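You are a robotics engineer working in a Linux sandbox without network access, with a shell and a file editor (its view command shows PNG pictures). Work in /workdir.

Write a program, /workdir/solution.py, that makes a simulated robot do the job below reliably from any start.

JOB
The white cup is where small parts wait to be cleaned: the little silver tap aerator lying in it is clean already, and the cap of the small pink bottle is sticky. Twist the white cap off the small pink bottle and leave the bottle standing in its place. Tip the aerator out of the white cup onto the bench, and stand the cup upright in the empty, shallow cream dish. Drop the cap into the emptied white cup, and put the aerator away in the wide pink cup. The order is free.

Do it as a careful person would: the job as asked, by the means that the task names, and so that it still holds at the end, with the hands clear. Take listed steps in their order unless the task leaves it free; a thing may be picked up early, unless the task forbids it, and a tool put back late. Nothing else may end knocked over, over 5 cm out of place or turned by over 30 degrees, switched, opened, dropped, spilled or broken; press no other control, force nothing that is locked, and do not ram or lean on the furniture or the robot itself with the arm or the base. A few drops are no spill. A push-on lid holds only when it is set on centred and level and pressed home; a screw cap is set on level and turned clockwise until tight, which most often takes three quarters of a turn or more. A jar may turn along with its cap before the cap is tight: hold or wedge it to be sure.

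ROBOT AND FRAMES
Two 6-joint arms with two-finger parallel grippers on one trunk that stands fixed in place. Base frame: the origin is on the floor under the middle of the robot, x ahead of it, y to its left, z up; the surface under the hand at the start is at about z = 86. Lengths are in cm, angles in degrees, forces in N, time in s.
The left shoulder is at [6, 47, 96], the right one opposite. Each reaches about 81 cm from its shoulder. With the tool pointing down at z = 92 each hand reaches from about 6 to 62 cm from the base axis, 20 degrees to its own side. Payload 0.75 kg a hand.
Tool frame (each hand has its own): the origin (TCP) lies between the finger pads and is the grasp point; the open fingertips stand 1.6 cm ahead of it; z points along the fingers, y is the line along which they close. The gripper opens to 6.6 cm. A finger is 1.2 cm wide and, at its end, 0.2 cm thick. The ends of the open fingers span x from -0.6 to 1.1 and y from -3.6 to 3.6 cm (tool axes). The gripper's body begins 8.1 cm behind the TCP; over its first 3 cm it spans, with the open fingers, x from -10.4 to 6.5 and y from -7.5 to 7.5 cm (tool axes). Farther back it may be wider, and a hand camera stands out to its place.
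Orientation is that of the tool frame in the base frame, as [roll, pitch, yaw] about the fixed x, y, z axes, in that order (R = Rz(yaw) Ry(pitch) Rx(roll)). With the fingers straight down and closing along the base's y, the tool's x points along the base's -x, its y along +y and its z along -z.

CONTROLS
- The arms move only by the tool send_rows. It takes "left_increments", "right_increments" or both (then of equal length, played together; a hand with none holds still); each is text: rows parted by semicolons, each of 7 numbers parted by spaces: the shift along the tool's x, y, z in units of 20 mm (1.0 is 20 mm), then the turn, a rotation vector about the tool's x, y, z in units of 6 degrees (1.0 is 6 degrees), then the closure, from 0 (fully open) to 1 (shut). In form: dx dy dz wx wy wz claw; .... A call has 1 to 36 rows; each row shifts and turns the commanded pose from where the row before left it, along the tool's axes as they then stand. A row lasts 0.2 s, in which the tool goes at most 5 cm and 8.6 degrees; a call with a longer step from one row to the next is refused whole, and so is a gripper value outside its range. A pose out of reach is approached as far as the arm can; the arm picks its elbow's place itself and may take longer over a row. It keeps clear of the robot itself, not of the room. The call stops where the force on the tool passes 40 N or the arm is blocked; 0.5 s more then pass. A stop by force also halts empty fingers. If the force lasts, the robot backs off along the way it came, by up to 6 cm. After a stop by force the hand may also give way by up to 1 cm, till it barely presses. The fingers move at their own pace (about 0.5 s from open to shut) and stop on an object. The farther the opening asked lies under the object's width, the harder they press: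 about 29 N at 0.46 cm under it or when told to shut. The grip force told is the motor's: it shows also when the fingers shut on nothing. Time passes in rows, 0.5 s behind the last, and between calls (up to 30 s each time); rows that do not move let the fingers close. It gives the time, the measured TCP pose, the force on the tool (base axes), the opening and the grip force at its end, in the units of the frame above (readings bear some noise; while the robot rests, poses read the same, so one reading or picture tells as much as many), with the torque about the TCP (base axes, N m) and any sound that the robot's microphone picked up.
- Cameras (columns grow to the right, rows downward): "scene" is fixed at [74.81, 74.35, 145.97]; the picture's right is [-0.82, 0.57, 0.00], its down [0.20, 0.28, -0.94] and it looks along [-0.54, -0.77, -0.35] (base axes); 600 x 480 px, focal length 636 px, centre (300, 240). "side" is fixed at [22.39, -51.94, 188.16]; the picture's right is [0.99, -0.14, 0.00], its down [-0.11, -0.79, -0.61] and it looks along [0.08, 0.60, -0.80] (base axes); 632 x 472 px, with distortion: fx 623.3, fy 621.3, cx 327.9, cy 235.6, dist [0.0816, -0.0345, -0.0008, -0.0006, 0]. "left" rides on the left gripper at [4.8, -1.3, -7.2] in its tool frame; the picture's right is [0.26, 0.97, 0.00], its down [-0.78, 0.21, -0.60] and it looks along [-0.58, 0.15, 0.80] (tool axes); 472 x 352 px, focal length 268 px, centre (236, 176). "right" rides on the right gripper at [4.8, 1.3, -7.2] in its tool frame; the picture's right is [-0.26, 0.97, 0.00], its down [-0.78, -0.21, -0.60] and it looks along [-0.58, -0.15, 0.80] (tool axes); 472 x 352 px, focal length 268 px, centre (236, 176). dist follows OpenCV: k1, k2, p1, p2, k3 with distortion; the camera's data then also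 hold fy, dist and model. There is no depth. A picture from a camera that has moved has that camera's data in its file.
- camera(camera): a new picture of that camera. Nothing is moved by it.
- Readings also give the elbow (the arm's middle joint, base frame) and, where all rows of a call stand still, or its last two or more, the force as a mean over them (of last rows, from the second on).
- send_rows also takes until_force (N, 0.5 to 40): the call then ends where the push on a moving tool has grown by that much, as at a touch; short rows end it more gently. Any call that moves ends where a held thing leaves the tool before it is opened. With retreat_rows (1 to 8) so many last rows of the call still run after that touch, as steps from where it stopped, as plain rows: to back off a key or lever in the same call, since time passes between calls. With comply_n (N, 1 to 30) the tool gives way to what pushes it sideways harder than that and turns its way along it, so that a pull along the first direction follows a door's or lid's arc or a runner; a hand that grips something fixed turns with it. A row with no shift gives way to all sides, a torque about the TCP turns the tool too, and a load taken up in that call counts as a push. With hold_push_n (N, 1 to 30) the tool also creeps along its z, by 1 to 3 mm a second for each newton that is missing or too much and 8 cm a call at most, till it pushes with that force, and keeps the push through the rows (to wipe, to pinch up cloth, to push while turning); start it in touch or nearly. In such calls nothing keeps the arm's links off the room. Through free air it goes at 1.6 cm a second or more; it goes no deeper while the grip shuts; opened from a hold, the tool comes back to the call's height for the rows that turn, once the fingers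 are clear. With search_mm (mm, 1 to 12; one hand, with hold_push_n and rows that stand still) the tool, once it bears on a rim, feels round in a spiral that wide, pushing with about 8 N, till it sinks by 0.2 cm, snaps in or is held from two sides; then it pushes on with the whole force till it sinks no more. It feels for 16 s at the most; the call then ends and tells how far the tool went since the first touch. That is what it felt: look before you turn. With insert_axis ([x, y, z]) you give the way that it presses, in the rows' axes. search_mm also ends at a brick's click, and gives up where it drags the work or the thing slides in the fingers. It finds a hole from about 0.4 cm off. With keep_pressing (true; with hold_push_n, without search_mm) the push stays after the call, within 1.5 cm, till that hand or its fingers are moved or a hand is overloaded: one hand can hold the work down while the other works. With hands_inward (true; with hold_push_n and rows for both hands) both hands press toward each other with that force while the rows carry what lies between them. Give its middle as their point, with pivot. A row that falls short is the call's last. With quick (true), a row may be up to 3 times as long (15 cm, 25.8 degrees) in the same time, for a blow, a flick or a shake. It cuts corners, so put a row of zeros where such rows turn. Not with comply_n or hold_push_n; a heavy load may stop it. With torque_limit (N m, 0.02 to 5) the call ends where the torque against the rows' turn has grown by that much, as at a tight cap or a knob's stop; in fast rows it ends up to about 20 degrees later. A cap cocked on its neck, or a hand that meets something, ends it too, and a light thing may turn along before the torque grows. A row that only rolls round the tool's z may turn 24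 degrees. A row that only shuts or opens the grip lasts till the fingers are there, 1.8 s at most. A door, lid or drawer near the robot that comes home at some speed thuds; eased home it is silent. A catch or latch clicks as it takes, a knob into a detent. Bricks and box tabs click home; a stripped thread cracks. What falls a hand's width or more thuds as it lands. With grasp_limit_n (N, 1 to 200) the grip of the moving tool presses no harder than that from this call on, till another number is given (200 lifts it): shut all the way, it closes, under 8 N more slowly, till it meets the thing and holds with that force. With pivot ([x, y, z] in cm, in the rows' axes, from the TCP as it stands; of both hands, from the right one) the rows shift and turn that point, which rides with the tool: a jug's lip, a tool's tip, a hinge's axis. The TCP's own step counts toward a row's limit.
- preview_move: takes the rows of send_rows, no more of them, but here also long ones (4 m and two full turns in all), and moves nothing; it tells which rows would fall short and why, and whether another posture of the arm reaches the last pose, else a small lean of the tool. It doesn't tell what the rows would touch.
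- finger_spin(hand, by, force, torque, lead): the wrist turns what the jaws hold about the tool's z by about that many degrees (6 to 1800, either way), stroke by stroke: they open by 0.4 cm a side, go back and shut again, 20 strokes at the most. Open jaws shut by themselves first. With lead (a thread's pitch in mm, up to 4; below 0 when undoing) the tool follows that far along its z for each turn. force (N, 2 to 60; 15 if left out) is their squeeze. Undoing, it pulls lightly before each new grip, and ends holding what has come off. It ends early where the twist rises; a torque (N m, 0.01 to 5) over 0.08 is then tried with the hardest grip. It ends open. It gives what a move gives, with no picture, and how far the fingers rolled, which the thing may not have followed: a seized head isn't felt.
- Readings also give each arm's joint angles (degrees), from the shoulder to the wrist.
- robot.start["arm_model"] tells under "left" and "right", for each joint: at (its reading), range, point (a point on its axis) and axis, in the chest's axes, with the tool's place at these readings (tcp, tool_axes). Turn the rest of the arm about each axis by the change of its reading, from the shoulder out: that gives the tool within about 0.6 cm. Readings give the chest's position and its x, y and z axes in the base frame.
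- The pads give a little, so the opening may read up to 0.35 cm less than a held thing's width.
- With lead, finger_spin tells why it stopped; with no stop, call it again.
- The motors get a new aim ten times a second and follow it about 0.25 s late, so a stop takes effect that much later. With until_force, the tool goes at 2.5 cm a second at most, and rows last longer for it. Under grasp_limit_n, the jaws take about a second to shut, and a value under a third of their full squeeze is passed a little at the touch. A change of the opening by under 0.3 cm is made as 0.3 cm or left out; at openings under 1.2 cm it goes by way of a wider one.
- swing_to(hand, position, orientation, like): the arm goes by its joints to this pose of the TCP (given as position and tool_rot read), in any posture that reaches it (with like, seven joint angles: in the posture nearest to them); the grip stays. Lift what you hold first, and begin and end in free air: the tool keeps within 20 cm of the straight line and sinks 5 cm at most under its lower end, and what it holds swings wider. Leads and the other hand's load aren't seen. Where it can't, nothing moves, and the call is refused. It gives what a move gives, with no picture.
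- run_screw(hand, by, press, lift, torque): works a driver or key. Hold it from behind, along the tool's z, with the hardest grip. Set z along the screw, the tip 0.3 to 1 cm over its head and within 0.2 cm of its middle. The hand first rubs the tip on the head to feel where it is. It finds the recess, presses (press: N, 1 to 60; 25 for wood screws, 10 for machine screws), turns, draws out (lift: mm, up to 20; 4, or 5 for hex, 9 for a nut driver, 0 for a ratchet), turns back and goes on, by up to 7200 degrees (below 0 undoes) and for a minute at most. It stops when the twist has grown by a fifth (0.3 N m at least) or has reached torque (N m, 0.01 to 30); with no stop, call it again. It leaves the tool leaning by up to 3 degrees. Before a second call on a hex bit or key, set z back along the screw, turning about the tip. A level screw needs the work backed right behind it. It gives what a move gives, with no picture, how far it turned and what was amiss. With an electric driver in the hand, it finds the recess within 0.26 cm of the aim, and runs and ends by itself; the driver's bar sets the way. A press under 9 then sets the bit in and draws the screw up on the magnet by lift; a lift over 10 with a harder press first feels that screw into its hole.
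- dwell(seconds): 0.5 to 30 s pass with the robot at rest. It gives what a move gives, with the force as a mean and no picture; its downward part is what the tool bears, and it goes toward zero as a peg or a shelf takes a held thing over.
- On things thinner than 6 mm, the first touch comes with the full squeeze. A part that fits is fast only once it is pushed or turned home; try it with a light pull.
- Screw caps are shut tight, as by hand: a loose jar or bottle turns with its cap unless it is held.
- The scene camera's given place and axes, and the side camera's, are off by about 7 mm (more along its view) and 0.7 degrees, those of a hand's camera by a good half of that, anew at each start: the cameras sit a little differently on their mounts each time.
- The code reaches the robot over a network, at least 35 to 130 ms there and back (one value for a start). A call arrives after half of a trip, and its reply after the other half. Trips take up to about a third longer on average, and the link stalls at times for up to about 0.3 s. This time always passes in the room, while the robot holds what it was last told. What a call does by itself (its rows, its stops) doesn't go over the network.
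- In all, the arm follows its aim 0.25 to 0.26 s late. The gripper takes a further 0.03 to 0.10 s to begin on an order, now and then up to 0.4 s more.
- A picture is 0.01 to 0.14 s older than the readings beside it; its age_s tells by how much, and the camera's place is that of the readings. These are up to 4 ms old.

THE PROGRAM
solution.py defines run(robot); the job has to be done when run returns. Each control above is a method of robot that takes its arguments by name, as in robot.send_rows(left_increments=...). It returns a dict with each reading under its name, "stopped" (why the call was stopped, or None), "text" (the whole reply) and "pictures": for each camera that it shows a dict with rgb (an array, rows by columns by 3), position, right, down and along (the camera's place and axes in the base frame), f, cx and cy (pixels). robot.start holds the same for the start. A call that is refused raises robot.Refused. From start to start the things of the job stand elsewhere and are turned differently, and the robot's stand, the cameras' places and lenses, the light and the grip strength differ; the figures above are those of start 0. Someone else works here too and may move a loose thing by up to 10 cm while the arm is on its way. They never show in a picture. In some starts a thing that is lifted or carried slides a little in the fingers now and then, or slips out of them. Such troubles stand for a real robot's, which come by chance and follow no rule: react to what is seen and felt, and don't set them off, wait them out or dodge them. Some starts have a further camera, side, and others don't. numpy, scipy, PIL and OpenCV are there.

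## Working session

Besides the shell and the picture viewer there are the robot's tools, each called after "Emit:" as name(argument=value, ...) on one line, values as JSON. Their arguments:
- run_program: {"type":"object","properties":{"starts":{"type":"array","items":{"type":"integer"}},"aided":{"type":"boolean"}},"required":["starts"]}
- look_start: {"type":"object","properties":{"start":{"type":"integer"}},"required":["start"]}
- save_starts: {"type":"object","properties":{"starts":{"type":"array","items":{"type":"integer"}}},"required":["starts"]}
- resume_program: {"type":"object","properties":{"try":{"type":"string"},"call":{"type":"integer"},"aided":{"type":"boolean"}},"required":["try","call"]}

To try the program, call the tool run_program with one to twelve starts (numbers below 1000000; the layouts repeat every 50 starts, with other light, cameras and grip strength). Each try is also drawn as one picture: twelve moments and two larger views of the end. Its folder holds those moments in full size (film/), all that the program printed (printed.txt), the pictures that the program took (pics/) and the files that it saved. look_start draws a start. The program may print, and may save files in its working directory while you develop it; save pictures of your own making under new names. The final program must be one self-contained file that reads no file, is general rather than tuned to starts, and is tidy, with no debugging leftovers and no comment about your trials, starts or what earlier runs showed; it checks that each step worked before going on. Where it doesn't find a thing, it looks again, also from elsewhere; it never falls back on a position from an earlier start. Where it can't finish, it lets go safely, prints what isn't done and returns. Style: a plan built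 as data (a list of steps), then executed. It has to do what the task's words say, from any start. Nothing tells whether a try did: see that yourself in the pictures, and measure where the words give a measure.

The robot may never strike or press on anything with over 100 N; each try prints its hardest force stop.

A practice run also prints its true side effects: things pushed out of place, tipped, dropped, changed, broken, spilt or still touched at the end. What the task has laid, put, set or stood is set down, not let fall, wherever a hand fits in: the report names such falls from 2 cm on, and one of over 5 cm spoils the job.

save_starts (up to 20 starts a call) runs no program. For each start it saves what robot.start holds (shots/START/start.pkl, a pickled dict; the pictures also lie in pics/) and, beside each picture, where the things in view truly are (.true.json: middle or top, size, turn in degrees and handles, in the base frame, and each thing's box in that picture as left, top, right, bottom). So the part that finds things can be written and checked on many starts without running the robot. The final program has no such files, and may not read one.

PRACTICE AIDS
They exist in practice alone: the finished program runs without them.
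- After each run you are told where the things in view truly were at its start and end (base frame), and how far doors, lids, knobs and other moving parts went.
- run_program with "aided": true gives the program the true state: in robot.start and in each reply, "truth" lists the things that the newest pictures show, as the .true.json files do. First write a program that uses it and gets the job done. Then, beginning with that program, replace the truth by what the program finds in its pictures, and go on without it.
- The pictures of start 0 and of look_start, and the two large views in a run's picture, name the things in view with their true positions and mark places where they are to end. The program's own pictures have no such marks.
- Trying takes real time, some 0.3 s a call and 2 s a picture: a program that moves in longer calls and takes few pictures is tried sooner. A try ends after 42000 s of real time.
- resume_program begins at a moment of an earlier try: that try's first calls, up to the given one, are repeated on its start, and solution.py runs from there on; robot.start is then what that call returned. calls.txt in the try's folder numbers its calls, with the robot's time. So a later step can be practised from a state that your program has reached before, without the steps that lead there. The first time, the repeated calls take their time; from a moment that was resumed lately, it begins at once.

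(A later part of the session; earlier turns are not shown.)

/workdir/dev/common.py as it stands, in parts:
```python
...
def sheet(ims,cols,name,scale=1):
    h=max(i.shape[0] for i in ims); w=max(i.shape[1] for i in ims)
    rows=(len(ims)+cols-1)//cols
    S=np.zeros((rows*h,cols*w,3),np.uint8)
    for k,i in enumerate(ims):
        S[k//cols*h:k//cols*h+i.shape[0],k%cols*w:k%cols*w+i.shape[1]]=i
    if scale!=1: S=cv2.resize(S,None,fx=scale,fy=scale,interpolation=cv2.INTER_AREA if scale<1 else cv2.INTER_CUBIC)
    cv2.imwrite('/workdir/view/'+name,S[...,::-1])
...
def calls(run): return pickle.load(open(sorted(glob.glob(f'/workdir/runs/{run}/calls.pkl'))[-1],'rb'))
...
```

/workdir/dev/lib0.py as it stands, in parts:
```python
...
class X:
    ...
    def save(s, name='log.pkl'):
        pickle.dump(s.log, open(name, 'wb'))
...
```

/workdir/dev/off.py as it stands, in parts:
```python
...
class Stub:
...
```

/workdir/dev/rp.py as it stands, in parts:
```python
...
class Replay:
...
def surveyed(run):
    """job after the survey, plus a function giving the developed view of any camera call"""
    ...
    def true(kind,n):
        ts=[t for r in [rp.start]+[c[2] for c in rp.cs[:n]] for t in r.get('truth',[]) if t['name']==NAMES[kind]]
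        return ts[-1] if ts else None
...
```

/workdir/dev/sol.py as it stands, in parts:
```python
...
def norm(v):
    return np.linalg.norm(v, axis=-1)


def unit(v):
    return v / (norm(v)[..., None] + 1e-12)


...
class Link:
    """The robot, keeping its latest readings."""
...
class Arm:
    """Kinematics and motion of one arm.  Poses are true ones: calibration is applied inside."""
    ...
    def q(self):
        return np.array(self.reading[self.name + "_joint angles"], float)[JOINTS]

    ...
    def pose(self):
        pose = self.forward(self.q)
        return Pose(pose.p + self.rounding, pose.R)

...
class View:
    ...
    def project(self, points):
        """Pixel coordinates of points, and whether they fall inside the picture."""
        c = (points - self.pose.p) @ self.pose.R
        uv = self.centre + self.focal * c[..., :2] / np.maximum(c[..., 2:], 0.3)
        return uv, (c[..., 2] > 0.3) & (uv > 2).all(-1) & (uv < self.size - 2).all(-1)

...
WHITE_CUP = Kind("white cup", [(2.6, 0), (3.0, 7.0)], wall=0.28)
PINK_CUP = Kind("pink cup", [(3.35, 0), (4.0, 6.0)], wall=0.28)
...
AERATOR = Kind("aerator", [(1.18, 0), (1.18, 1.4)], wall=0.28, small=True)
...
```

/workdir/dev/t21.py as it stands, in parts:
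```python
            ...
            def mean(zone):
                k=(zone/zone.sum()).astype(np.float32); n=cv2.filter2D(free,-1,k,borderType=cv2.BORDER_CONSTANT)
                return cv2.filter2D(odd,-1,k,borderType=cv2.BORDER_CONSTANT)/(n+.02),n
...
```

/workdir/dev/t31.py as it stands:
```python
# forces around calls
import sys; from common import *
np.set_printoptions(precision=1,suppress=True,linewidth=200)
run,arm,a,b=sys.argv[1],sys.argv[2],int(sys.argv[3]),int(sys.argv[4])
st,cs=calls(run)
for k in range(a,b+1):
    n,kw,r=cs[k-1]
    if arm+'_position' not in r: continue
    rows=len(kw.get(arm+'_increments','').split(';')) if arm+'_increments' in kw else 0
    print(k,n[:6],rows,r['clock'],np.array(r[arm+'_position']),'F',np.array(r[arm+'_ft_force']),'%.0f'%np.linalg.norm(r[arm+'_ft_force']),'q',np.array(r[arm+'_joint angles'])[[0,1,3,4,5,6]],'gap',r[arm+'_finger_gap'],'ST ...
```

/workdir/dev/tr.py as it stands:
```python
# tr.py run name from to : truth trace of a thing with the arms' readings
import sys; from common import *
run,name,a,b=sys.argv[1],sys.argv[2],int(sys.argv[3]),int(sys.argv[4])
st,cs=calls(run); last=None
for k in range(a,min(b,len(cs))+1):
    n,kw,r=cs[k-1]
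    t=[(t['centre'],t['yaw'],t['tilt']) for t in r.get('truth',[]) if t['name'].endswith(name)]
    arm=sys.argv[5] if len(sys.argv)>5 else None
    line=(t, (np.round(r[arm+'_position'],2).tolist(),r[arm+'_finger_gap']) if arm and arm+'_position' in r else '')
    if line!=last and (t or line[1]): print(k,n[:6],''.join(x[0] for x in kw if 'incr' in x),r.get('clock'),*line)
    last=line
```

```bash
cd /workdir/dev; python3 t31.py 012_start19 right 240 274; grep -n -B8 -A8 '!!' ../runs/012_start19/out.txt | cut -c1-180 | grep -v TROUBLE
```

```text
243 send_r 0 445.7 [ 35.8  -7.6 100.5] F [-3.2 -2.1  1.5] 4 q [38.2 14.2 92.8 46.4 60.2 82.7] gap 6.58 
244 send_r 0 446.4 [ 35.8  -7.6 100.5] F [-2.5 -2.5  2. ] 4 q [38.2 14.2 92.8 46.4 60.2 82.7] gap 6.58 
245 send_r 0 448.4 [ 35.8  -7.6 100.5] F [-2.4 -2.3  2.2] 4 q [38.2 14.2 92.8 46.4 60.2 82.7] gap 6.58 
246 send_r 0 449.4 [ 35.8  -7.6 100.5] F [-2.7 -3.1  2. ] 5 q [38.2 14.2 92.8 46.4 60.2 82.7] gap 6.58 
247 send_r 0 450.3 [ 35.8  -7.6 100.5] F [-3.2 -2.6  2.3] 5 q [38.2 14.2 92.8 46.5 60.2 82.7] gap 6.58 
248 send_r 11 454.9 [35.2 -0.8 98.1] F [-17.4 -28.9 -10.7] 35 q [ 57.8  46.1  33.1  -0.3 102.4 152.4] gap 6.58 
249 swing_ 0 455.7 [35.2 -0.8 98.2] F [-18.2 -29.2 -10.6] 36 q [ 57.9  46.6  32.1  -0.4 103.  152.4] gap 6.58 
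250 send_r 1 456.4 [35.3 -0.7 98.4] F [-1.1 -1.9 -8.5] 9 q [ 57.9  46.6  31.8  -0.6 103.1 152.8] gap 6.58 
251 dwell 0 457.5 [35.3 -0.7 98.5] F [ 3.3  5.1 -6.1] 9 q [ 57.9  46.5  31.6  -0.6 103.3 152.8] gap 6.58 
252 send_r 1 458.3 [35.3 -0.7 98.5] F [10.  17.9  6.5] 22 q [ 57.9  46.5  31.5  -0.6 103.1 152.8] gap 6.58 
253 dwell 0 459.4 [35.4 -0.7 98.5] F [0.3 1.6 0.3] 2 q [ 57.9  46.5  31.5  -0.6 103.1 152.8] gap 6.58 
257 send_r 1 461.9 [35.4 -0.7 98.5] F [-0.4 -0.1  0.2] 0 q [ 57.9  46.5  31.5  -0.6 103.1 152.8] gap 3.38 
258 send_r 5 463.5 [35.3 -0.7 95. ] F [19.3 30.4  5.7] 36 q [ 57.9  45.1  41.1  -0.6  95.3 152.8] gap 3.38 
259 send_r 1 464.3 [35.3 -0.7 94.9] F [19.3 31.2  6.3] 37 q [ 57.9  45.   41.4  -0.6  95.2 152.8] gap 3.38 
260 send_r 1 465.1 [35.3 -0.7 94.8] F [6.  8.7 3.2] 11 q [ 57.9  45.   41.6  -0.6  95.  152.8] gap 3.38 
261 send_r 1 466.2 [35.3 -0.7 94.9] F [-0.4  0.3  0.1] 1 q [ 57.9  45.   41.6  -0.5  95.  152.8] gap 2.06 
262 send_r 18 470.4 [35.6 -0.4 95. ] F [-18.7 -29.5   0.6] 35 q [57.8 47.  37.6 -0.5 97.3 62.6] gap 2.04 
263 send_r 1 471.2 [35.6 -0.4 94.9] F [-6.  -8.9  1.1] 11 q [57.8 47.  37.6 -0.5 97.3 62.5] gap 2.04 
264 send_r 1 472.0 [35.6 -0.4 94.9] F [ -8.5 -12.8  -1.8] 15 q [57.8 47.1 37.6 -0.5 97.3 62.5] gap 3.14 
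265 send_r 15 475.6 [35.3 -0.7 94.9] F [19.9 30.2  5.8] 37 q [ 57.9  44.7  41.9  -0.6  94.9 152.7] gap 3.14 
266 send_r 1 476.5 [35.2 -0.8 95.1] F [-2.9 -5.9 -9.1] 11 q [ 57.9  44.7  41.8  -0.6  95.1 152.7] gap 3.14 
267 send_r 1 477.2 [35.2 -0.8 95. ] F [13.9 21.8  6.6] 27 q [ 57.9  44.6  42.1  -0.6  94.9 152.7] gap 3.14 
268 send_r 1 478.4 [35.3 -0.8 94.9] F [ 0.8  1.5 -0.2] 2 q [ 57.9  44.6  42.1  -0.6  94.8 152.7] gap 2.04 
269 send_r 18 482.6 [35.6 -0.4 95. ] F [ -7.1 -10.6  -0.2] 13 q [57.7 46.8 38.  -0.5 97.1 62.7] gap 2.04 
270 send_r 4 484.4 [35.6 -0.5 95.2] F [-2.4 -3.9 -2.4] 5 q [57.7 47.8 35.7 -0.5 99.1 62.6] gap 2.04 STOP
271 send_r 1 485.4 [35.6 -0.5 95.2] F [-1.9 -2.1 -0.7] 3 q [57.7 47.9 35.7 -0.5 99.1 62.6] gap 2.54 
272 send_r 3 486.6 [35.6 -0.5 98.1] F [-17.9 -28.9  -9.4] 35 q [ 57.7  48.6  28.5  -0.5 104.5  62.6] gap 2.54 
273 send_r 1 487.5 [35.6 -0.5 98.2] F [-19.3 -28.5  -9.7] 36 q [ 57.7  48.7  28.1  -0.5 104.8  62.6] gap 6.55 
274 send_r 0 488.5 [35.6 -0.5 98.2] F [-16.5 -27.   -8.3] 33 q [ 57.7  48.7  28.   -0.5 104.8  62.6] gap 6.55 
41-[224] == uncap
42-[227] == hold_bottle
43-[227]  plan left: hold the bottle room 0.9 q [ 72.  30. 113.  59. -54. -31.] at [34.4  0.4 91.3]
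44-[242]   locate bottle 3 views [34.97  0.13 86.  ] [1.18] err [-0.03  0.13  0.2 ] tilt 0 @242
45-[245]  grasp 2.71 25.4 miss [ 0.05 -0.02 -0.03]
46-[247]  plan right: turn the cap room 0.9 q [58. 47. 38. -0. 97. 62.] at [35.4  0.1 95.1]
47-[261]  grasp 2.06 25.7 miss [ 0.03  0.06 -0.17]
48-[268]  grasp 2.04 25.8 miss [ 0.   -0.02 -0.18]
49:[270] !! send_rows stopped in row 4 (right hand): the force on the tool passed its limit at 40 N (the readings are from after the stop); the commanded pose is now the measured o
51-[270] == recover
52-[285]   locate bottle 2 views [34.87 -0.22 86.  ] [1.09] err [-0.13 -0.02  0.2 ] tilt 0 @285
53-[285] -- is_uncapped [] False
54-[285] == uncap
55-[285] == hold_bottle
56-[285]  plan left: hold the bottle room 0.9 q [ 70.  29. 115.  51. -51. -27.] at [34.4  0.1 91.3]
57-[300]   locate bottle 3 views [34.92 -0.03 86.  ] [1.17] err [-0.08  0.17  0.2 ] tilt 0 @300
```

```bash
cd /workdir/dev; cat > t32.py <<'E'
from off import *
import glob,os
rows=[]
for d in sorted(glob.glob('/workdir/runs/01[12]_start*')):
    st,cs=calls(os.path.basename(d))
    for name in ('left','right'):
        arm=Arm(Link(Stub(st)),name)
        for k,(n,kw,r) in enumerate(cs,1):
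            if 'left_position' not in r: continue
            if name+'_increments' in kw or kw.get('hand')==name:
                arm.robot.reading=r; q=arm.q; b=q[2]+arm.rise[0]-arm.rise[1]
                rows.append((b,q[2],np.linalg.norm(r[name+'_ft_force']),abs(q[4]),int(d.split('start')[1]),k,name=='left',bool(r['stopped'])))
R=np.array(rows); np.save('/tmp/forces.npy',R)
print('offset',(R[:,0]-R[:,1]).mean())
for lo in list(range(12,60,4))+[60,80,100,120]:
    hi=lo+4 if lo<60 else lo+20+(lo==120)*20
    s=R[(R[:,0]>=lo)&(R[:,0]<hi)]
    if len(s): print(lo,hi,len(s),np.percentile(s[:,2],[50,90,100]).round(),'stops',int(s[:,7].sum()),'worst',s[s[:,2].argmax(),3:7])
E
python3 t32.py; cat t10.py; cat fake.py
```

```text
offset -11.226277360136997
12 16 1 [30. 30. 30.] stops 0 worst [106.4   0.  270.    0. ]
16 20 13 [30. 35. 36.] stops 0 worst [104.8  19.  273.    0. ]
20 24 60 [29. 34. 39.] stops 0 worst [102.  19. 318.   0.]
24 28 125 [29. 34. 37.] stops 5 worst [ 84.7   7.  338.    0. ]
28 32 106 [19. 34. 39.] stops 0 worst [ 83.  56. 284.   0.]
32 36 167 [18. 32. 37.] stops 0 worst [ 93.7  19.  337.    0. ]
36 40 247 [21. 30. 38.] stops 1 worst [ 90.6  17.  323.    0. ]
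40 44 239 [13. 29. 34.] stops 0 worst [ 59.8   7.  298.    0. ]
44 48 344 [20. 27. 32.] stops 0 worst [ 63.9   7.  289.    0. ]
48 52 342 [12. 26. 32.] stops 0 worst [ 54.3  14.  199.    1. ]
52 56 374 [12. 25. 28.] stops 0 worst [ 59.2  10.  242.    1. ]
56 60 181 [12. 22. 26.] stops 0 worst [ 75.2  12.  183.    1. ]
60 80 684 [14. 21. 26.] stops 0 worst [ 63.3  10.  309.    1. ]
80 100 796 [ 9. 17. 22.] stops 0 worst [ 43.1  14.  352.    1. ]
100 120 481 [ 8. 15. 19.] stops 0 worst [ 50.  12. 317.   1.]
120 160 100 [10. 13. 16.] stops 0 worst [42.8  9.  84.   0. ]
from fake import *
import io,contextlib
import sol; sol.fit=lambda v,k,p,r:(p[0],1); sol.print=lambda *a:0
for s in map(int,sys.argv[1:]):
    job,fr=make(s); L,R=job.arms; t=time.time(); out=[]
    def grasp(arm,kind,force): fr.blocked=lambda a:{WHITE_CUP:5.5,BOTTLE:2.9,AERATOR:2.4,CAP:2.2}[kind] if a.gap==0 else 0; arm.set_gap(0)
    job.grasp=grasp; job.comes_loose=lambda:True
    plan=job.bench.plan
    def p(arm,o,what,**k):
        r=plan(arm,o,what,**k); e=r[0].poses.p[-1]
        out.append('%s:%s %.1f'%(arm.name[0],what.split()[0],r[0].room)+(' z%.1f'%(e[2]-1.6*-r[0].poses.R[-1][2,2]) if 'reach' in what else ' %s'%e[:2].round() if what[:3] in('tip','set') else ' n%d bend %.0f lean %.0f'%(len(r[0].path),r[0].path[:,2].min()+arm.rise[0]-arm.rise[1],np.degrees(np.arccos(-r[0].poses.R[-1][2,2]))) if 'turn' in what else '')); return r
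    job.bench.plan=p
    try:
        job.tip_out(); job.stand_cup(); job.scout.eyes=types.SimpleNamespace(shoot=lambda n:0); out.append('peek %s'%[any(job.scout.watch(a,job.things[c].p+c.height*UP,1,steepness=st) for a in (R,L)) for c,st in ((WHITE_CUP,.975),(PINK_CUP,.975))]); job.bring(AERATOR,PINK_CUP); job.uncap(); job.bring(CAP,WHITE_CUP); job.bench.park(L,R)
    except Trouble as e: out.append('TROUBLE %s'%e)
    print(s,'; '.join(out),'| time',round(time.time()-t),fr.n,fr.rows,flush=True)
"""kinematic stand-in: plans on the known layouts without the simulator"""
from off import *
import time
class FakeRobot:
    class Refused(Exception): pass
    def __init__(s,start):
        s.start=start; s.r=dict(start); s.r.pop('pictures'); s.arms={}; s.n=0; s.rows=0
    def set(s,name,q):
        a=s.arms[name]; p=a.chain(q)[2]; s.r=dict(s.r)
        s.r[name+'_joint angles']=np.insert(q,2,0); s.r[name+'_position']=p.p; s.r[name+'_tool_rot']=Rotation.from_matrix(p.R).as_euler('xyz',degrees=True); s.r['stopped']=None
        return s.r
    def dwell(s,**k): s.r['stopped']=None; return s.r
    def swing_to(s,hand,**k): return s.set(hand,s.arms[hand].aim)
    def send_rows(s,**k):
        s.n+=1
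        for n,a in s.arms.items():
            if n+'_increments' in k:
                s.rows+=k[n+'_increments'].count(';')+1
                s.set(n,a.aim); s.r[n+'_finger_gap']=max(a.gap,s.blocked(a))
        return s.r
    def blocked(s,a): return 0
def heights():
    if not os.path.exists('heights.pkl'):
        start,arms,cal=pickle.load(open('/tmp/cal3.pkl','rb'))
        views=[cal.views[2+13*a+k] for a in (0,1) for k in [0,2,3,4,7,8,9,11]]
        for v in views: v.cues['foreign']=cv2.dilate(v.cues['foreign'],np.ones((5,5)))
        T=truth(3); pickle.dump(clutter_heights(views,26,things_of(T)),open('heights.pkl','wb'))
    return pickle.load(open('heights.pkl','rb'))
NAMES={WHITE_CUP:'rinsing cup',PINK_CUP:'mixing cup',BOTTLE:'mini rose water bottle',DISH:'trinket dish'}
def things_of(T): return {k:Pose(np.array(T[n]['centre'][:2]+[86.]),spin(2,T[n]['yaw'] if k is DISH else 0)) for k,n in NAMES.items()}
def make(s,things=None):
    start,T=load(s); fr=FakeRobot(start); job=Job(fr); fr.arms={a.name:a for a in job.arms}
    for a in job.arms:
        sg=np.sign(a.shoulder[1]); R=np.array([[.26*sg,.97,0],[-.78,.21*sg,-.6],[-.58,.15*sg,.8]]).T
        a.mount=Pose(np.array([4.8,-1.3*sg,-7.2]),rot(rotvec(R)))
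    things=things or things_of(T); b=things_of(T)[BOTTLE].p
    H=ndimage.shift(heights(),((b[0]-40)/CELL,(b[1]+5)/CELL),order=0,mode='nearest')
    job.bench=Bench(job.arms,H,b[0]-14,things); job.things=things
    job.scout=Scout.__new__(Scout); job.scout.arms=job.arms; job.scout.things=things; job.scout.shots=lambda p:[]; job.scout.bench=job.bench; job.scout.find=lambda kind,*a,**k:things[kind]
    return job,fr
```

```bash
cd /workdir/runs; cut -c1-170 012_start14/out.txt | grep -v 'loose' | sed -n 9,200p | awk -F'[][]' '$2>=150 && $2<=345 || $2>=440'; grep -B4 -A6 '!!' 012_start17/out.txt | cut -c1-170
```

```text
[151]   locate aerator 3 views [ 40.13 -34.03  86.  ] [1.08] err [ 0.03 -0.03  0.  ] tilt 180 @151
[162]  grasp 2.21 12.2 miss [-0.11 -0.1  -0.34]
[163] == set_down
[163]  plan right: set down the aerator room 1.5 q [  61.   42.   61.    1.   76. -107.] at [32.   0.2 87.7]
[177]  let go aerator at [32.42  0.05 86.57] w 2.21
[180] == pick_up left aerator
[180]  plan left: pick up the aerator room 1.8 q [ 60.  41.  61.   1.  77. 149.] at [32.4  0.4 87.9]
[190]   locate aerator 4 views [32.31  0.18 86.  ] [1.07] err [-0.19 -0.02  0.  ] tilt 180 @190
[195]  grasp 2.26 12.5 miss [-0.01  0.03 -0.34]
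[196] == put_in left pink cup
[196]  plan left: reach into the pink cup room 3.2 q [49. 45. 53. -5. 52. 11.] at [49.2 -1.5 91.4]
[206]   locate pink cup 4 views [48.64 -0.77 86.  ] [1.11] err [-0.16  0.23  0.  ] tilt 0 @206
[220]  let go aerator at [49.46 -1.47 90.75] w 2.26
[230]   locate pink cup 4 views [49.07 -1.11 86.  ] [0.97] err [-0.13  0.19  0.  ] tilt 0 @230
[235]   look_into pink cup 0.15
[235] -- lies_in ['aerator'] False
[240]   locate aerator 4 views [61.51 13.66 87.18] [0.48] err [10.79 15.03 -0.42] tilt 90 @240
[247]   locate aerator 8 views [ 60.37 -18.52  87.18] [0.54] err [ 10.15 -17.64  -0.42] tilt 90 @247
[254]   locate aerator 12 views [ 60.41 -18.52  87.18] [0.58] err [ 10.19 -17.64  -0.42] tilt 90 @254
[262]   locate aerator 16 views [ 60.43 -18.52  87.18] [0.63] err [ 10.21 -17.64  -0.42] tilt 90 @262
[334]   locate aerator 18 views [51.12  0.55 87.18] [0.58] err [ 0.9   1.43 -0.42] tilt 90 @334
[334] TROUBLE the aerator is nowhere to be seen
[334] == recover
[337]   locate pink cup 2 views [48.96 -1.28 86.  ] [1.] err [-0.24  0.02  0.  ] tilt 0 @337
[341]   look_into pink cup 0.44
[341] -- lies_in ['aerator'] True
[341] == uncap
[343] == hold_bottle
[343]  plan left: hold the bottle room 0.9 q [ 69.  43.  85.  60. -40. -45.] at [39.2 -9.6 91.3]
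[450]   locate bottle 3 views [ 39.51 -10.14  86.  ] [0.84] err [-0.29  0.16  0.2 ] tilt 0 @450
[450] -- is_uncapped [] True
[450] == put_in right white cup
[450]  plan right: reach into the white cup room 3.9 q [30. 37. 60. -9. 71. 45.] at [ 56.5 -21.   93.6]
[463]   locate white cup 4 views [ 56.07 -21.18  86.4 ] [0.91] err [-0.23  0.02  0.  ] tilt 0 @463
[473]  let go cap at [ 56.55 -21.23  92.43] w 2.05
[483]   locate white cup 4 views [ 56.18 -21.19  86.4 ] [0.77] err [-0.12  0.01  0.  ] tilt 0 @483
[487]   look_into white cup 0.44
[487] -- lies_in ['cap'] True
[487] -- is_tipped_out [] True
[492]   locate white cup 4 views [ 56.13 -21.15  86.4 ] [0.98] err [-0.17  0.05  0.  ] tilt 0 @492
[497]   locate dish 4 views [ 56.18 -21.45  86.  ] [0.71] err [-0.02 -0.05  0.  ] tilt 0 @497
[497] -- stands_in_dish [] True
[502]   locate pink cup 4 views [49.03 -1.04 86.  ] [1.09] err [-0.17  0.26  0.  ] tilt 0 @502
[507]   look_into pink cup 0.39
[507] -- lies_in ['aerator'] True
[512]   locate bottle 4 views [ 39.63 -10.29  86.  ] [0.85] err [-0.17  0.01  0.2 ] tilt 0 @512
[512] -- is_uncapped [] True
[517]   locate white cup 4 views [ 56.16 -21.23  86.4 ] [0.79] err [-0.14 -0.03  0.  ] tilt 0 @517
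[522]   look_into white cup 0.42
[522] -- lies_in ['cap'] True
[522] == recover
[530] END white cup [56.3, -21.2, 89.9] yaw 25.0 tilt 0 @530; cap [56.1, -22.2, 87.8] yaw -126.0 tilt 88 @530; aerator [50.9, -0.7, 87.6] yaw 28.0 tilt 90 @530;
[530] real 1967 cpu 102
[253]  plan left: hold the bottle room 0.9 q [ 66.  37.  97.  50. -41. -33.] at [39.3 -4.7 91.3]
[268]   locate bottle 3 views [39.83 -5.09 86.  ] [1.13] err [-0.17 -0.09  0.2 ] tilt 0 @268
[273]  grasp 2.73 22.7 miss [ 0.09 -0.07  0.07]
[275]  plan right: turn the cap room 0.8 q [52. 41. 49. -1. 89. 51.] at [40.2 -5.1 95.1]
[277] !! swing_to None None it found no way there; nothing moved | 
[277] TROUBLE swing_to was refused: it found no way there; nothing moved
[291]  grasp 2.07 23.3 miss [ 0.03 -0.02  0.08]
[304]  grasp 2.07 23.2 miss [-0.03 -0.07 -0.2 ]
[307]   loose False 2.07 cap [40.0, -5.3, 94.0] yaw 89.0 tilt 1 @307 bottle [40.0, -5.3, 90.1] yaw -90.0 tilt 0 @307
[321]  grasp 2.07 23.4 miss [ 0.05 -0.08 -0.23]
[324]   loose False 2.07 cap [40.0, -5.4, 94.3] yaw 178.0 tilt 1 @324 bottle [40.0, -5.4, 90.3] yaw -90.0 tilt 0 @324
```

```bash
cd /workdir/dev; cat t18.py | head -30; cat > t33.py <<'E'
from rp import *
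import sys
run=sys.argv[1]; ns=list(map(int,sys.argv[3:])); kind={'p':PINK_CUP,'w':WHITE_CUP}[sys.argv[2]]
job,view=surveyed(run); ims=[]
for n in ns:
    v=view(n); t=job.true(kind,n+1); c=np.array(t['centre'])
    uv,_=v.project(c); u,w=uv.astype(int); r=60
    im=np.pad(v.rgb,((r,r),(r,r),(0,0)))[w:w+2*r,u:u+2*r]
    ims.append(cv2.resize(im,None,fx=3,fy=3,interpolation=cv2.INTER_CUBIC)); print(n,v.name,v.pose.p,unit(v.pose.p-c),job.true(AERATOR,n+1)['centre'])
sheet(ims,len(ims),'a.png')
E
python3 t33.py 012_start14 p 235 341 507; python3 tr.py 012_start14 aerator 215 240
```

```text
from rp import *
def crop(v,p,half=4.0,S=150):
    uv,ok=v.project(np.array(p,float)); r=half*v.focal/norm(p-v.pose.p)
    M=np.array([[S/2/r,0,S/2-(uv[0]-.5)*S/2/r],[0,S/2/r,S/2-(uv[1]-.5)*S/2/r]])
    im=cv2.warpAffine(v.rgb,M,(S,S),flags=cv2.INTER_CUBIC); fr=cv2.warpAffine(v.free,M,(S,S))
    im[(fr<128)&((np.indices(fr.shape).sum(0)%6)==0)]=(255,0,0)
    cv2.putText(im,'%s %d'%(v.name[:2],v.n),(2,12),0,.4,(255,255,0)); return im
if __name__=='__main__':
    ims=[]
    job,view=surveyed('010_start0'); V=[view(n) for n in (87,88,89)]
    ims+=[crop(v,np.array(job.true(AERATOR,89)['centre'])) for v in V]+[crop(v,np.array([50.15,-8.05,87.3])) for v in V]
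    job,view=surveyed('010_start54'); print(job.groups)
    V=[view(n) for g in job.groups[1:4] for n in g]
    print([job.true(AERATOR,v.n)['centre'] for v in V])
    ims+=[crop(v,np.array(job.true(AERATOR,v.n)['centre'])) for v in V]+[crop(v,np.array([40.05,-1.7,87.18])) for v in V[:3]]
    job,view=surveyed('010_start51')
    V=[view(n) for g in job.groups[4:] for n in g if n in (*range(89,92),*range(129,133),*range(155,159),*range(165,169))]
    ims+=[crop(v,np.array(job.true(AERATOR,v.n)['centre'])) for v in V]
    sheet(ims,6,'a.png')
235 right [ 45.29 -10.27 124.28] [-0.11 -0.24  0.96] [50.9, -0.7, 87.6]
341 right [ 48.32  -2.75 109.62] [-0.04 -0.07  1.  ] [50.9, -0.7, 87.6]
507 right [ 46.38  -6.18 117.14] [-0.1  -0.17  0.98] [50.9, -0.7, 87.6]
215 dwell  381.9 [([49.6, -1.5, 90.4], -173.0, 150)] 
216 send_r l 382.6 [([49.7, -1.5, 90.6], -173.0, 150)] 
217 dwell  383.7 [([49.7, -1.6, 90.7], -173.0, 150)] 
218 send_r l 384.4 [([49.7, -1.7, 90.7], -173.0, 150)] 
219 dwell  385.5 [([49.7, -1.7, 90.8], -173.0, 150)] 
220 send_r l 386.2 [([49.8, -1.8, 90.8], -172.0, 149)] 
221 send_r l 387.9 [([50.9, -0.7, 87.6], 28.0, 90)] 
```

View /workdir/view/a.png

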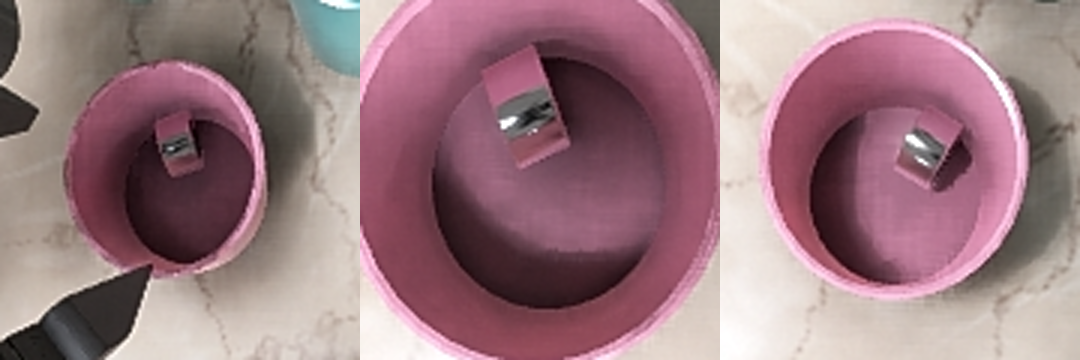

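```bash
cd /workdir/dev; cat > t34.py <<'E'
# jumps of things while no hand is near
from common import *
import sys
for d in sorted(glob.glob('/workdir/runs/%s_start*'%sys.argv[1])):
    st,cs=calls(os.path.basename(d)); last={t['name']:(np.array(t['centre']),0) for t in st['truth']}; out=[]
    for k,(n,kw,r) in enumerate(cs,1):
        if 'left_position' not in r: continue
        for t in r['truth']:
            c=np.array(t['centre'])
            if t['name'] in last:
                c0,k0=last[t['name']]
                near=min(np.linalg.norm(np.array(cs[j][2][a+'_position'])-p) for j in range(max(k0-1,0),k) if 'left_position' in cs[j][2] for a in ('left','right') for p in (c,c0))
                if np.linalg.norm(c-c0)>0.25 and (near>6 or t['name'] in('mixing cup','trinket dish')): out.append('%s %d>%d %s>%s near %.0f'%(t['name'][:12],k0,k,c0,c,near))
            last[t['name']]=c,k
    print(os.path.basename(d),'side' in st['pictures'],out)
E
python3 t34.py '01[012]'; grep -c 'plan right: take the white' ../runs/012*/out.txt | tr '\n' ' '; grep -h 'let go aerator' ../runs/012*/out.txt | awk '{print $1,$0}' | cut -c1-80 | awk '$0 !~ / 86\./' 
```

```text
../runs/012_start10/out.txt:1 ../runs/012_start11/out.txt:1 ../runs/012_start12/out.txt:1 ../runs/012_start13/out.txt:1 ../runs/012_start14/out.txt:1 ../runs/012_start15/out.txt:1 ../runs/012_start16/out.txt:1 ../runs/012_start17/out.txt:1 ../runs/012_start18/out.txt:1 ../runs/012_start19/out.txt:1 ../runs/012_start8/out.txt:1 ../runs/012_start9/out.txt:1 [414] [414]  let go aerator at [37.58  3.3  89.18] w 2.2
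[219] [219]  let go aerator at [36.49  7.84 89.49] w 2.22
[160] [160]  let go aerator at [29.52  1.45 87.23] w 1.33
[216] [216]  let go aerator at [39.07 19.15 89.06] w 1.33
[214] [214]  let go aerator at [37.15 20.94 89.47] w 2.2
[220] [220]  let go aerator at [49.46 -1.47 90.75] w 2.26
[233] [233]  let go aerator at [43.64  8.77 89.41] w 2.3
[262] [262]  let go aerator at [37.99 21.28 89.26] w 2.28
[237] [237]  let go aerator at [42.39  7.57 89.43] w 2.22
[217] [217]  let go aerator at [45.12  8.82 89.19] w 1.33
[203] [203]  let go aerator at [30.55 17.51 89.27] w 2.28
[208] [208]  let go aerator at [45.4  -0.36 89.33] w 2.2
[222] [222]  let go aerator at [46.51  6.65 89.52] w 2.22Traceback (most recent call last):
  File "/workdir/dev/t34.py", line 5, in <module>
    st,cs=calls(os.path.basename(d)); last={t['name']:(np.array(t['centre']),0) for t in st['truth']}; out=[]
                                                                ~^^^^^^^^^^
KeyError: 'centre'
```

```bash
cd /workdir/dev; sed -i "s/for t in st\['truth'\]}/for t in st['truth'] if 'centre' in t}/" t34.py; python3 t34.py '01[012]' | cut -c1-330
```

```text
010_start0 True ['tap aerator 81>82 [ 36.1 -17.9  87.4]>[ 36.6 -20.3  87.1] near 7']
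010_start51 True []
010_start54 True []
011_start0 True []
011_start2 True []
011_start5 True []
011_start54 True []
011_start56 True []
011_start7 True []
012_start10 True []
012_start11 True []
012_start12 True []
012_start13 True []
012_start14 True ['mixing cup 220>221 [48.8 -1.  89. ]>[49.2 -1.3 89. ] near 3']
012_start15 True []
012_start16 True []
012_start17 True []
012_start18 True []
012_start19 True ['tap aerator 86>87 [ 33.8 -36.3  87.2]>[ 33.2 -37.3  86.7] near 15']
012_start8 True []
012_start9 True []
```

```bash
cd /workdir; ls shots | tr '\n' ' '; echo; for s in $(ls shots | sort -n); do ls shots/$s/pics | grep -q side && echo -n "$s:side " || echo -n "$s:- "; done; echo; cat runs/012_start8/printed.txt | head; ls runs/012_start8 | head -20; python3 - <<'E'
import sys; sys.path.insert(0,'/workdir/dev')
from common import *
st,cs=calls('012_start8'); print([k for k in st]); print(st['text'][-600:])
E
```

```text
0 1 10 11 12 13 14 15 16 17 18 19 2 3 4 5 6 7 8 9 
0:side 1:side 2:side 3:side 4:side 5:side 6:side 7:side 8:side 9:side 10:side 11:side 12:side 13:side 14:side 15:side 16:side 17:side 18:side 19:side 
[383] real 1485 cpu 73
calls.pkl
calls.txt
film
film.png
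out.txt
pics
printed.txt
solution.py
['stopped', 'text', 'clock', 'left_position', 'left_tool_rot', 'left_ft_force', 'left_wrist_torque', 'left_finger_gap', 'left_grasp_force', 'left_joint angles', 'left_elbow', 'right_position', 'right_tool_rot', 'right_ft_force', 'right_wrist_torque', 'right_finger_gap', 'right_grasp_force', 'right_joint angles', 'right_elbow', 'chest position', 'chest axes', 'truth', 'pictures', 'arm_model']
eft_ft_force: [0.1, 0.6, -0.6]
left_wrist_torque: [0.02, -0.02, -0.01]
left_finger_gap: 6.61
left_grasp_force: 0.0
left_joint angles: [-0.1, -19.3, 0.0, 90.8, 0.1, 108.9, -0.1]
left_elbow: [1.7, 46.99, 126.32]
right_position: [30.07, -47.0, 115.78]
right_tool_rot: [-180.0, -0.4, 180.0]
right_ft_force: [-0.5, 0.2, 0.3]
right_wrist_torque: [0.02, 0.02, 0.0]
right_finger_gap: 6.61
right_grasp_force: 0.1
right_joint angles: [0.1, -19.2, 0.0, 90.8, 0.0, 108.9, 0.0]
right_elbow: [1.69, -47.01, 126.29]
chest position: [0.01, -0.0, 95.98]
chest axes: [[1.0, 0.0, 0.0], [0.0, 1.0, 0.0], [0.0, 0.0, 1.0]]
```

```bash
cd /workdir/dev; cat t29.py; cat > t35.py <<'E'
# slides: the thing's true place in the (read) tool frame while it is held
from common import *
import sys
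from scipy.spatial.transform import Rotation as Ro
np.set_printoptions(precision=1,suppress=True,linewidth=200)
for d in sorted(glob.glob('/workdir/runs/%s_start*'%sys.argv[1])):
    st,cs=calls(os.path.basename(d)); out=[]
    for arm in ('left','right'):
        prev={}
        for k,(n,kw,r) in enumerate(cs,1):
            if 'left_position' not in r: continue
            if r[arm+'_grasp_force']<8: prev={}; continue
            R=Ro.from_euler('xyz',r[arm+'_tool_rot'],degrees=True).as_matrix()
            for t in r['truth']:
                p=(np.array(t['centre'])-r[arm+'_position'])@R
                if np.linalg.norm(p)<(4 if t['name']=='rinsing cup' else 2.5) and t['name'] in ('rinsing cup','tap aerator','mini rose water bottle cap') and not (t['name']=='tap aerator' and r[arm+'_finger_gap']>3):
                    if t['name'] in prev and np.linalg.norm(p-prev[t['name']])>0.45: out.append('%s %s %d %s>%s'%(arm[0],t['name'][-4:],k,prev[t['name']],p))
                    prev[t['name']]=p
    print(os.path.basename(d),*out)
E
python3 t35.py '01[012]' | cut -c1-300
```

```text
from rp import *
run,kind,name,a,b=sys.argv[1],eval(sys.argv[2]),sys.argv[3],int(sys.argv[4]),int(sys.argv[5])
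job,view=surveyed(run); arm=getattr(job,name); cs=calls(run)[1]
for k in range(a,b):
    n,kw,r=cs[k-1]; t=[t for t in r.get('truth',[]) if t['name']==NAMES[kind]]
    if 'left_position' in r and t and (name+'_increments' in kw or n=='dwell'):
        job.at(k); print(k,r['clock'],arm.width,r[name+'_grasp_force'],(t[0]['centre']-arm.pose.p)@arm.pose.R,'z',t[0]['centre'][2],'tilt',t[0]['tilt'])
010_start0 r  cup 77 [1.2 1.9 1.6]>[-1.2 -0.4  1.6] r  cup 81 [-1.3 -0.5  1.6]>[-0.7 -1.3  1.6] r  cup 82 [-0.7 -1.3  1.6]>[-0.1 -1.8  1.6] r  cup 85 [-0.2 -1.7  1.6]>[1.1 1.8 1.6]
010_start51 r  cup 75 [ 0.9 -0.9  0.3]>[0.  0.3 0.3] r  cup 83 [-0.1  0.4  0.3]>[0.2 0.7 0.3] r  cup 87 [0.4 0.9 0.3]>[ 0.9 -0.9  0.3] r ator 142 [-0.2 -0.1  0.6]>[0.3 0.  0.6]
010_start54 r  cup 75 [1.  0.5 0.6]>[ 1.5 -0.2  0.6] r  cup 87 [ 1.3 -0.6  0.5]>[0.9 0.6 0.5]
011_start0 l ator 175 [0.5 0.5 1.3]>[ 1.  -0.3  1.3] r  cup 74 [1.5 1.8 1.4]>[-0.8 -0.6  1.1] r  cup 78 [-0.8 -0.6  1.1]>[-0.4 -1.4  1.2] r  cup 79 [-0.4 -1.4  1.2]>[ 0.2 -1.9  1.1] r  cup 82 [ 0.1 -1.8  1.2]>[1.2 1.7 0.9] r  cup 90 [1.2 1.8 0.9]>[ 0.3  0.1 -1.2] r ator 150 [0.7 0.1 1.5]>[1.  0.3 1.
011_start2 l ator 197 [0.2 0.1 0.9]>[ 0.5 -0.1  1.2] r ator 170 [ 0.7 -0.2  0.5]>[0.8 0.4 0.5] r  cap 258 [ 0.6 -0.2  1.4]>[0.4 0.4 1.4] r  cap 266 [ 0.7 -0.2  1.6]>[0.6 0.3 1.5] r  cap 279 [ 0.8 -0.2  1.4]>[0.6 0.3 1.4] r  cap 290 [ 0.7 -0.2  1.3]>[0.5 0.4 1.3] r  cap 302 [ 0.6 -0.2  1.6]>[0.5 0.4 
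011_start5 r  cup 79 [ 0.9 -0.5  0.1]>[1.4 0.  0.2] r  cup 86 [1.2 0.4 0.1]>[ 0.9 -0.5  0.1] r  cup 95 [ 0.8 -0.6  0.2]>[ 1.  -0.4  0.6]
011_start54 l ator 155 [0.4 0.5 1.4]>[0.1 0.2 1.5] r  cup 80 [1.  0.5 0.6]>[ 1.5 -0.2  0.6] r  cup 90 [ 1.3 -0.7  0.6]>[0.9 0.6 0.6]
011_start56 r  cup 74 [1.5 1.9 1.8]>[-0.7 -0.3  1.9] r  cup 78 [-0.6 -0.3  1.8]>[-0.4 -0.9  1.8] r  cup 79 [-0.4 -0.9  1.8]>[ 0.2 -1.4  1.8] r  cup 82 [ 0.  -1.3  1.8]>[1.7 1.8 1.8] r  cup 90 [1.6 1.8 1.8]>[1.2 2.5 1. ] r  cap 281 [0.2 0.1 1.4]>[ 0.5 -0.2  1.6]
011_start7 l ator 174 [0.6 0.5 1.4]>[ 0.1 -0.1  1.5]
012_start10 l ator 216 [0.3 0.5 1. ]>[-0.2  0.3  1. ] l ator 402 [-0.2  0.2  1.1]>[0.6 0.3 1.1] l ator 403 [0.6 0.3 1.1]>[ 0.1 -0.4  1.2]
012_start11 r  cup 81 [ 1.5 -1.1  1.3]>[ 0.8 -1.1 -0. ] r  cup 83 [ 0.8 -1.   0.1]>[2.  0.3 0.1] r  cup 87 [1.8 0.6 0. ]>[ 1.5  1.  -0. ] r  cup 90 [ 1.6  0.8 -0. ]>[ 0.3 -1.  -0. ] r  cup 98 [ 0.3 -1.   0. ]>[ 0.6 -1.1  1.1]
012_start12 l ator 197 [0.  0.1 1. ]>[0.4 0.1 0.9] r  cup 75 [ 1.2 -0.7  0.7]>[0.4 0.1 0.8] r  cup 82 [0.7 0.6 0.8]>[ 1.2 -0.7  0.8] r  cup 338 [-0.5 -0.2  3.4]>[-0.5  0.1  3. ]
012_start13 r  cup 79 [ 1.  -0.5  0.8]>[1.2 0.4 0.8] r  cup 90 [0.7 0.7 0.8]>[ 0.9 -0.5  0.9] r  cup 100 [ 1.  -0.5  0.8]>[0.8 0.5 1.1] r ator 154 [ 0.6 -0.2  1.1]>[0.2 0.2 1.3] r  cap 284 [-0.1  0.1  1.4]>[ 0.2 -0.3  1.4] r  cap 291 [0.1 0.2 1.4]>[ 0.3 -0.4  1.4] r  cap 302 [0.1 0.1 1.4]>[ 0.3 -0.3
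012_start14 r  cup 79 [ 1.3 -0.1  0.8]>[1.  0.3 0.8] r  cup 98 [0.8 0.3 0.8]>[ 1.4 -0.2  0.7] r  cup 107 [ 1.3 -0.2  0.8]>[0.9 0.9 0.5] r ator 167 [ 0.5 -0.3  0.8]>[0.8 0.1 0.8]
012_start15 r  cup 83 [ 0.8 -1.6 -0.7]>[ 2.3  0.7 -0.6] r  cup 92 [ 2.4  0.7 -0.6]>[ 1.9  1.2 -0.7] r  cup 93 [ 1.9  1.2 -0.7]>[ 1.4  1.5 -0.7] r  cup 96 [ 1.5  1.4 -0.7]>[ 0.7 -1.6 -0.8] r  cup 106 [ 0.7 -1.5 -0.7]>[ 1.5 -1.6  0.8] r ator 171 [ 0.4 -0.3  1.1]>[ 0.8 -0.1  1.1] r ator 172 [ 0.8 -0.1 
012_start16 l ator 249 [0.2 0.5 1.3]>[ 0.8 -0.2  1.1]
012_start17 l ator 211 [0.4 0.3 0.9]>[ 0.2 -0.3  1. ] l ator 212 [ 0.2 -0.3  1. ]>[0.7 0.1 1. ] r  cup 85 [ 1.3 -1.4 -0.3]>[ 1.3 -0.1  0.4] r  cup 108 [1.2 0.  0.6]>[ 0.8 -0.1  0.3] r ator 173 [ 0.6 -0.2  1. ]>[-0.2  0.   0.8] r  cap 292 [-0.3  0.2  1.3]>[ 0.1 -0.6  1.2] r  cap 305 [-0.2  0.1  1. ]>
012_start18 l ator 208 [ 0.7 -1.3  0.9]>[0.9 0.9 1.2] r  cup 94 [ 1.1 -0.1  0. ]>[ 0.7 -0.2  0.1]
012_start19 l ator 192 [0.1 0.4 1.3]>[ 0.9 -0.3  1.1] r  cup 77 [ 0.9 -0.9 -0. ]>[0.7 0.6 0.3] r  cup 79 [0.7 0.6 0.2]>[ 0.6 -0.9  0.3] r  cup 90 [ 1.2 -1.   0.2]>[0.8 0.7 0.3] r ator 156 [ 0.6 -0.1  0.9]>[0.8 0.4 1. ] r  cap 262 [ 0.6 -0.3  1.1]>[0.5 0.4 1.1] r  cap 269 [ 0.8 -0.3  1.1]>[0.7 0.3 1.
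012_start8 l ator 191 [ 0.2 -0.2  1.2]>[0.4 0.2 1.2] r  cup 79 [0.7 0.7 0.7]>[ 0.7 -0.2  0.3] r  cup 81 [ 0.8 -0.2  0.3]>[0.7 0.3 0.3] r  cup 92 [0.8 0.5 0.3]>[ 0.8 -0.3  0.3] r ator 159 [0.6 0.2 1.3]>[ 0.9 -0.5  1.1] r  cap 273 [ 0.8 -0.1  1.2]>[0.5 0.4 1.2] r  cap 282 [ 0.7 -0.1  1.2]>[0.4 0.4 1.3
012_start9 l ator 203 [-0.3 -0.6  0.9]>[0.8 0.2 1.5] r  cup 83 [ 0.8 -1.   0.5]>[ 0.9 -0.8  0.1] r  cup 85 [ 0.9 -0.8  0.2]>[0.2 0.2 0.2] r  cup 98 [0.6 0.7 0.2]>[ 0.9 -0.8  0.2]
```

Emit:
save_starts(starts=[1000,5001,20002,77703,123404,250005,400006,555507,777708,999909,310,811])

```text
shots/1000: start.pkl, pics/000_scene.true.json, pics/000_right.true.json, pics/000_left.true.json, pics/000_side.true.json
shots/5001: start.pkl, pics/000_scene.true.json, pics/000_right.true.json, pics/000_left.true.json, pics/000_side.true.json
shots/20002: start.pkl, pics/000_scene.true.json, pics/000_right.true.json, pics/000_left.true.json, pics/000_side.true.json
shots/77703: start.pkl, pics/000_scene.true.json, pics/000_right.true.json, pics/000_left.true.json, pics/000_side.true.json
shots/123404: start.pkl, pics/000_scene.true.json, pics/000_right.true.json, pics/000_left.true.json, pics/000_side.true.json
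shots/250005: start.pkl, pics/000_scene.true.json, pics/000_right.true.json, pics/000_left.true.json, pics/000_side.true.json
shots/400006: start.pkl, pics/000_scene.true.json, pics/000_right.true.json, pics/000_left.true.json, pics/000_side.true.json
shots/555507: start.pkl, pics/000_scene.true.json, pics/000_right.true.json, pics/000_left.true.json, pics/000_side.true.json
shots/777708: start.pkl, pics/000_scene.true.json, pics/000_right.true.json, pics/000_left.true.json, pics/000_side.true.json
shots/999909: start.pkl, pics/000_scene.true.json, pics/000_right.true.json, pics/000_left.true.json, pics/000_side.true.json
shots/310: start.pkl, pics/000_scene.true.json, pics/000_right.true.json, pics/000_left.true.json, pics/000_side.true.json
shots/811: start.pkl, pics/000_scene.true.json, pics/000_right.true.json, pics/000_left.true.json, pics/000_side.true.json
```

```bash
cd /workdir/dev; for a in "011_start0 68 100" "012_start11 70 108" "012_start15 72 115" "012_start17 72 115" "011_start56 70 100"; do set -- $a; echo "## $1"; python3 t29.py $1 WHITE_CUP right $2 $3 | awk '{k=$3 $5 $6 $7; print}' | python3 -c "
import sys,re
last=None
for l in sys.stdin:
    v=[float(x) for x in re.findall(r'-?\d+\.?\d*',l)]
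    if v[3]>8 and (last is None or max(abs(a-b) for a,b in zip(v[4:7],last))>0.25): print(l.strip()); last=v[4:7]
"; grep -E 'let go white|== stand|plan right: tip' ../runs/$1/out.txt | cut -c1-60; done
```

```text
## 011_start0
70 128.8 5.46 14.1 [ 1.1  -0.12  0.64] z 89.5 tilt 0
74 148.1 5.29 13.0 [ 1.13 -0.    0.09] z 89.9 tilt 92
82 175.5 5.24 14.5 [ 0.68 -0.14 -0.12] z 95.6 tilt 0
[71]  plan right: tip the white cup room 1.6 q [  26.   29. 
[99]  let go white cup at [ 50.94 -11.13  89.4 ] w 5.21
## 012_start11
77 142.2 5.44 11.2 [1.1  0.09 0.45] z 89.5 tilt 0
81 163.8 5.44 11.3 [1.08 0.22 0.88] z 91.2 tilt 0
83 170.9 5.44 10.8 [ 0.81 -0.1   0.95] z 89.4 tilt 94
90 196.6 5.4 12.0 [0.75 0.27 0.86] z 95.0 tilt 3
98 220.9 5.33 12.0 [0.19 0.16 0.26] z 94.2 tilt 7
101 224.0 5.29 12.6 [-0.08  0.12  0.18] z 94.4 tilt 8
[78]  plan right: tip the white cup room 1.6 q [   6.   18. 
[95] == stand_cup
[123]  let go white cup at [ 48.46 -14.62  89.49] w 5.29
## 012_start15
76 145.7 5.41 12.3 [ 1.09 -0.34  0.17] z 89.6 tilt 0
83 172.3 5.41 11.9 [1.14 0.31 0.22] z 89.5 tilt 95
94 194.4 5.41 11.9 [0.85 0.32 0.16] z 90.9 tilt 120
96 204.0 5.41 12.7 [ 1.13 -0.29  0.11] z 94.8 tilt 1
106 227.4 5.41 12.5 [ 0.89 -0.22  0.57] z 93.2 tilt 0
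[77]  plan right: tip the white cup room 1.6 q [  17.   20. 
[103] == stand_cup
[127]  let go white cup at [ 56.32 -19.79  89.78] w 5.41
## 012_start17
81 146.4 5.34 13.5 [ 1.15 -0.29  0.45] z 89.5 tilt 0
85 165.6 5.22 12.3 [ 0.94  0.51 -0.07] z 91.3 tilt 4
87 172.7 5.22 12.2 [ 1.32 -0.17 -0.05] z 89.9 tilt 95
95 191.2 5.22 12.4 [ 1.01 -0.49  0.01] z 90.8 tilt 123
98 203.0 5.22 12.8 [ 0.95  0.46 -0.04] z 95.0 tilt 3
108 234.4 5.13 12.4 [ 0.55  0.42 -0.31] z 94.0 tilt 6
[82]  plan right: tip the white cup room 1.2 q [ 37.  13. 12
[104] == stand_cup
[133]  let go white cup at [ 50.71 -16.19  89.47] w 5.13
## 011_start56
70 134.2 5.43 13.2 [0.99 0.39 0.83] z 91.3 tilt 0
74 156.4 5.43 12.3 [ 0.73 -0.11  0.9 ] z 89.5 tilt 94
79 171.6 5.43 12.8 [ 0.99 -0.22  0.82] z 90.7 tilt 119
82 183.2 5.43 12.7 [0.95 0.36 0.88] z 94.9 tilt 0
90 199.3 5.43 12.6 [0.98 0.46 0.51] z 93.5 tilt 1
[70]  plan right: tip the white cup room 1.6 q [   9.   26. 
[101]  let go white cup at [ 60.7  -20.65  89.76] w 5.43
```

```bash
cd /workdir/runs; for d in 012_start*; do echo -n "$d: "; grep -h look_into $d/out.txt | awk '{printf "%s %s  ", $3, $5}'; echo; done; echo; grep -h 'locate' 012_start*/out.txt | python3 -c "
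import sys,re,collections,numpy as np
D=collections.defaultdict(list)
for l in sys.stdin:
    m=re.search(r'locate (.*?) (\d+) views \[.*?\] \[(.*?)\] err \[(.*?)\]',l)
    if m:
        e=np.array(m.group(4).split(),float); D[m.group(1), int(m.group(2))>10].append((float(m.group(3)),np.hypot(*e[:2])))
for k,v in sorted(D.items()):
    v=np.array(v); ok=v[:,1]<1
    print(k,len(v),'true score pct',np.percentile(v[ok,0],[0,5,50]).round(2) if ok.any() else '','err',np.percentile(v[ok,1],[50,95,100]).round(2) if ok.any() else '','false',v[~ok,0])
"
```

```text
012_start10: white 0.48  white 0.48  pink 0.54  pink 0.55  white 0.49  
012_start11: pink 0.36  white 0.63  pink 0.37  white 0.63  
012_start12: pink 0.59  white 0.66  pink 0.58  white 0.66  
012_start13: pink 0.55  white 0.62  pink 0.56  white 0.61  
012_start14: pink 0.15  pink 0.44  white 0.44  pink 0.39  white 0.42  
012_start15: pink 0.57  white 0.66  pink 0.54  white 0.66  
012_start16: pink 0.56  white 0.49  pink 0.58  white 0.54  
012_start17: pink 0.54  white 0.64  pink 0.56  white 0.63  
012_start18: pink 0.55  white 0.38  pink 0.56  white 0.40  
012_start19: pink 0.56  white 0.63  pink 0.55  white 0.62  
012_start8: pink 0.62  white 0.62  pink 0.54  white 0.63  
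012_start9: pink 0.56  white 0.43  pink 0.56  white 0.44  

('aerator', False) 59 true score pct [0.44 0.7  0.97] err [0.3  0.72 0.95] false [0.3  0.48 0.54 0.78 0.63 0.31 0.37 0.45]
('aerator', True) 3 true score pct  err  false [0.58 0.63 0.58]
('bottle', False) 42 true score pct [0.46 0.71 0.88] err [0.33 0.57 0.74] false [0.66 0.41]
('bottle', True) 12 true score pct [1.03 1.05 1.08] err [0.28 0.53 0.61] false []
('dish', False) 37 true score pct [0.53 0.56 0.68] err [0.3  0.71 0.93] false [0.76]
('dish', True) 12 true score pct [0.83 0.84 0.96] err [0.25 0.56 0.69] false []
('pink cup', False) 43 true score pct [0.44 0.65 1.1 ] err [0.31 0.93 1.  ] false [0.45 0.49 0.59]
('pink cup', True) 16 true score pct [0.71 0.72 1.33] err [0.35 0.86 0.92] false []
('white cup', False) 74 true score pct [0.58 0.68 1.04] err [0.25 0.83 0.9 ] false []
('white cup', True) 12 true score pct [1.07 1.08 1.18] err [0.25 0.42 0.51] false []
```

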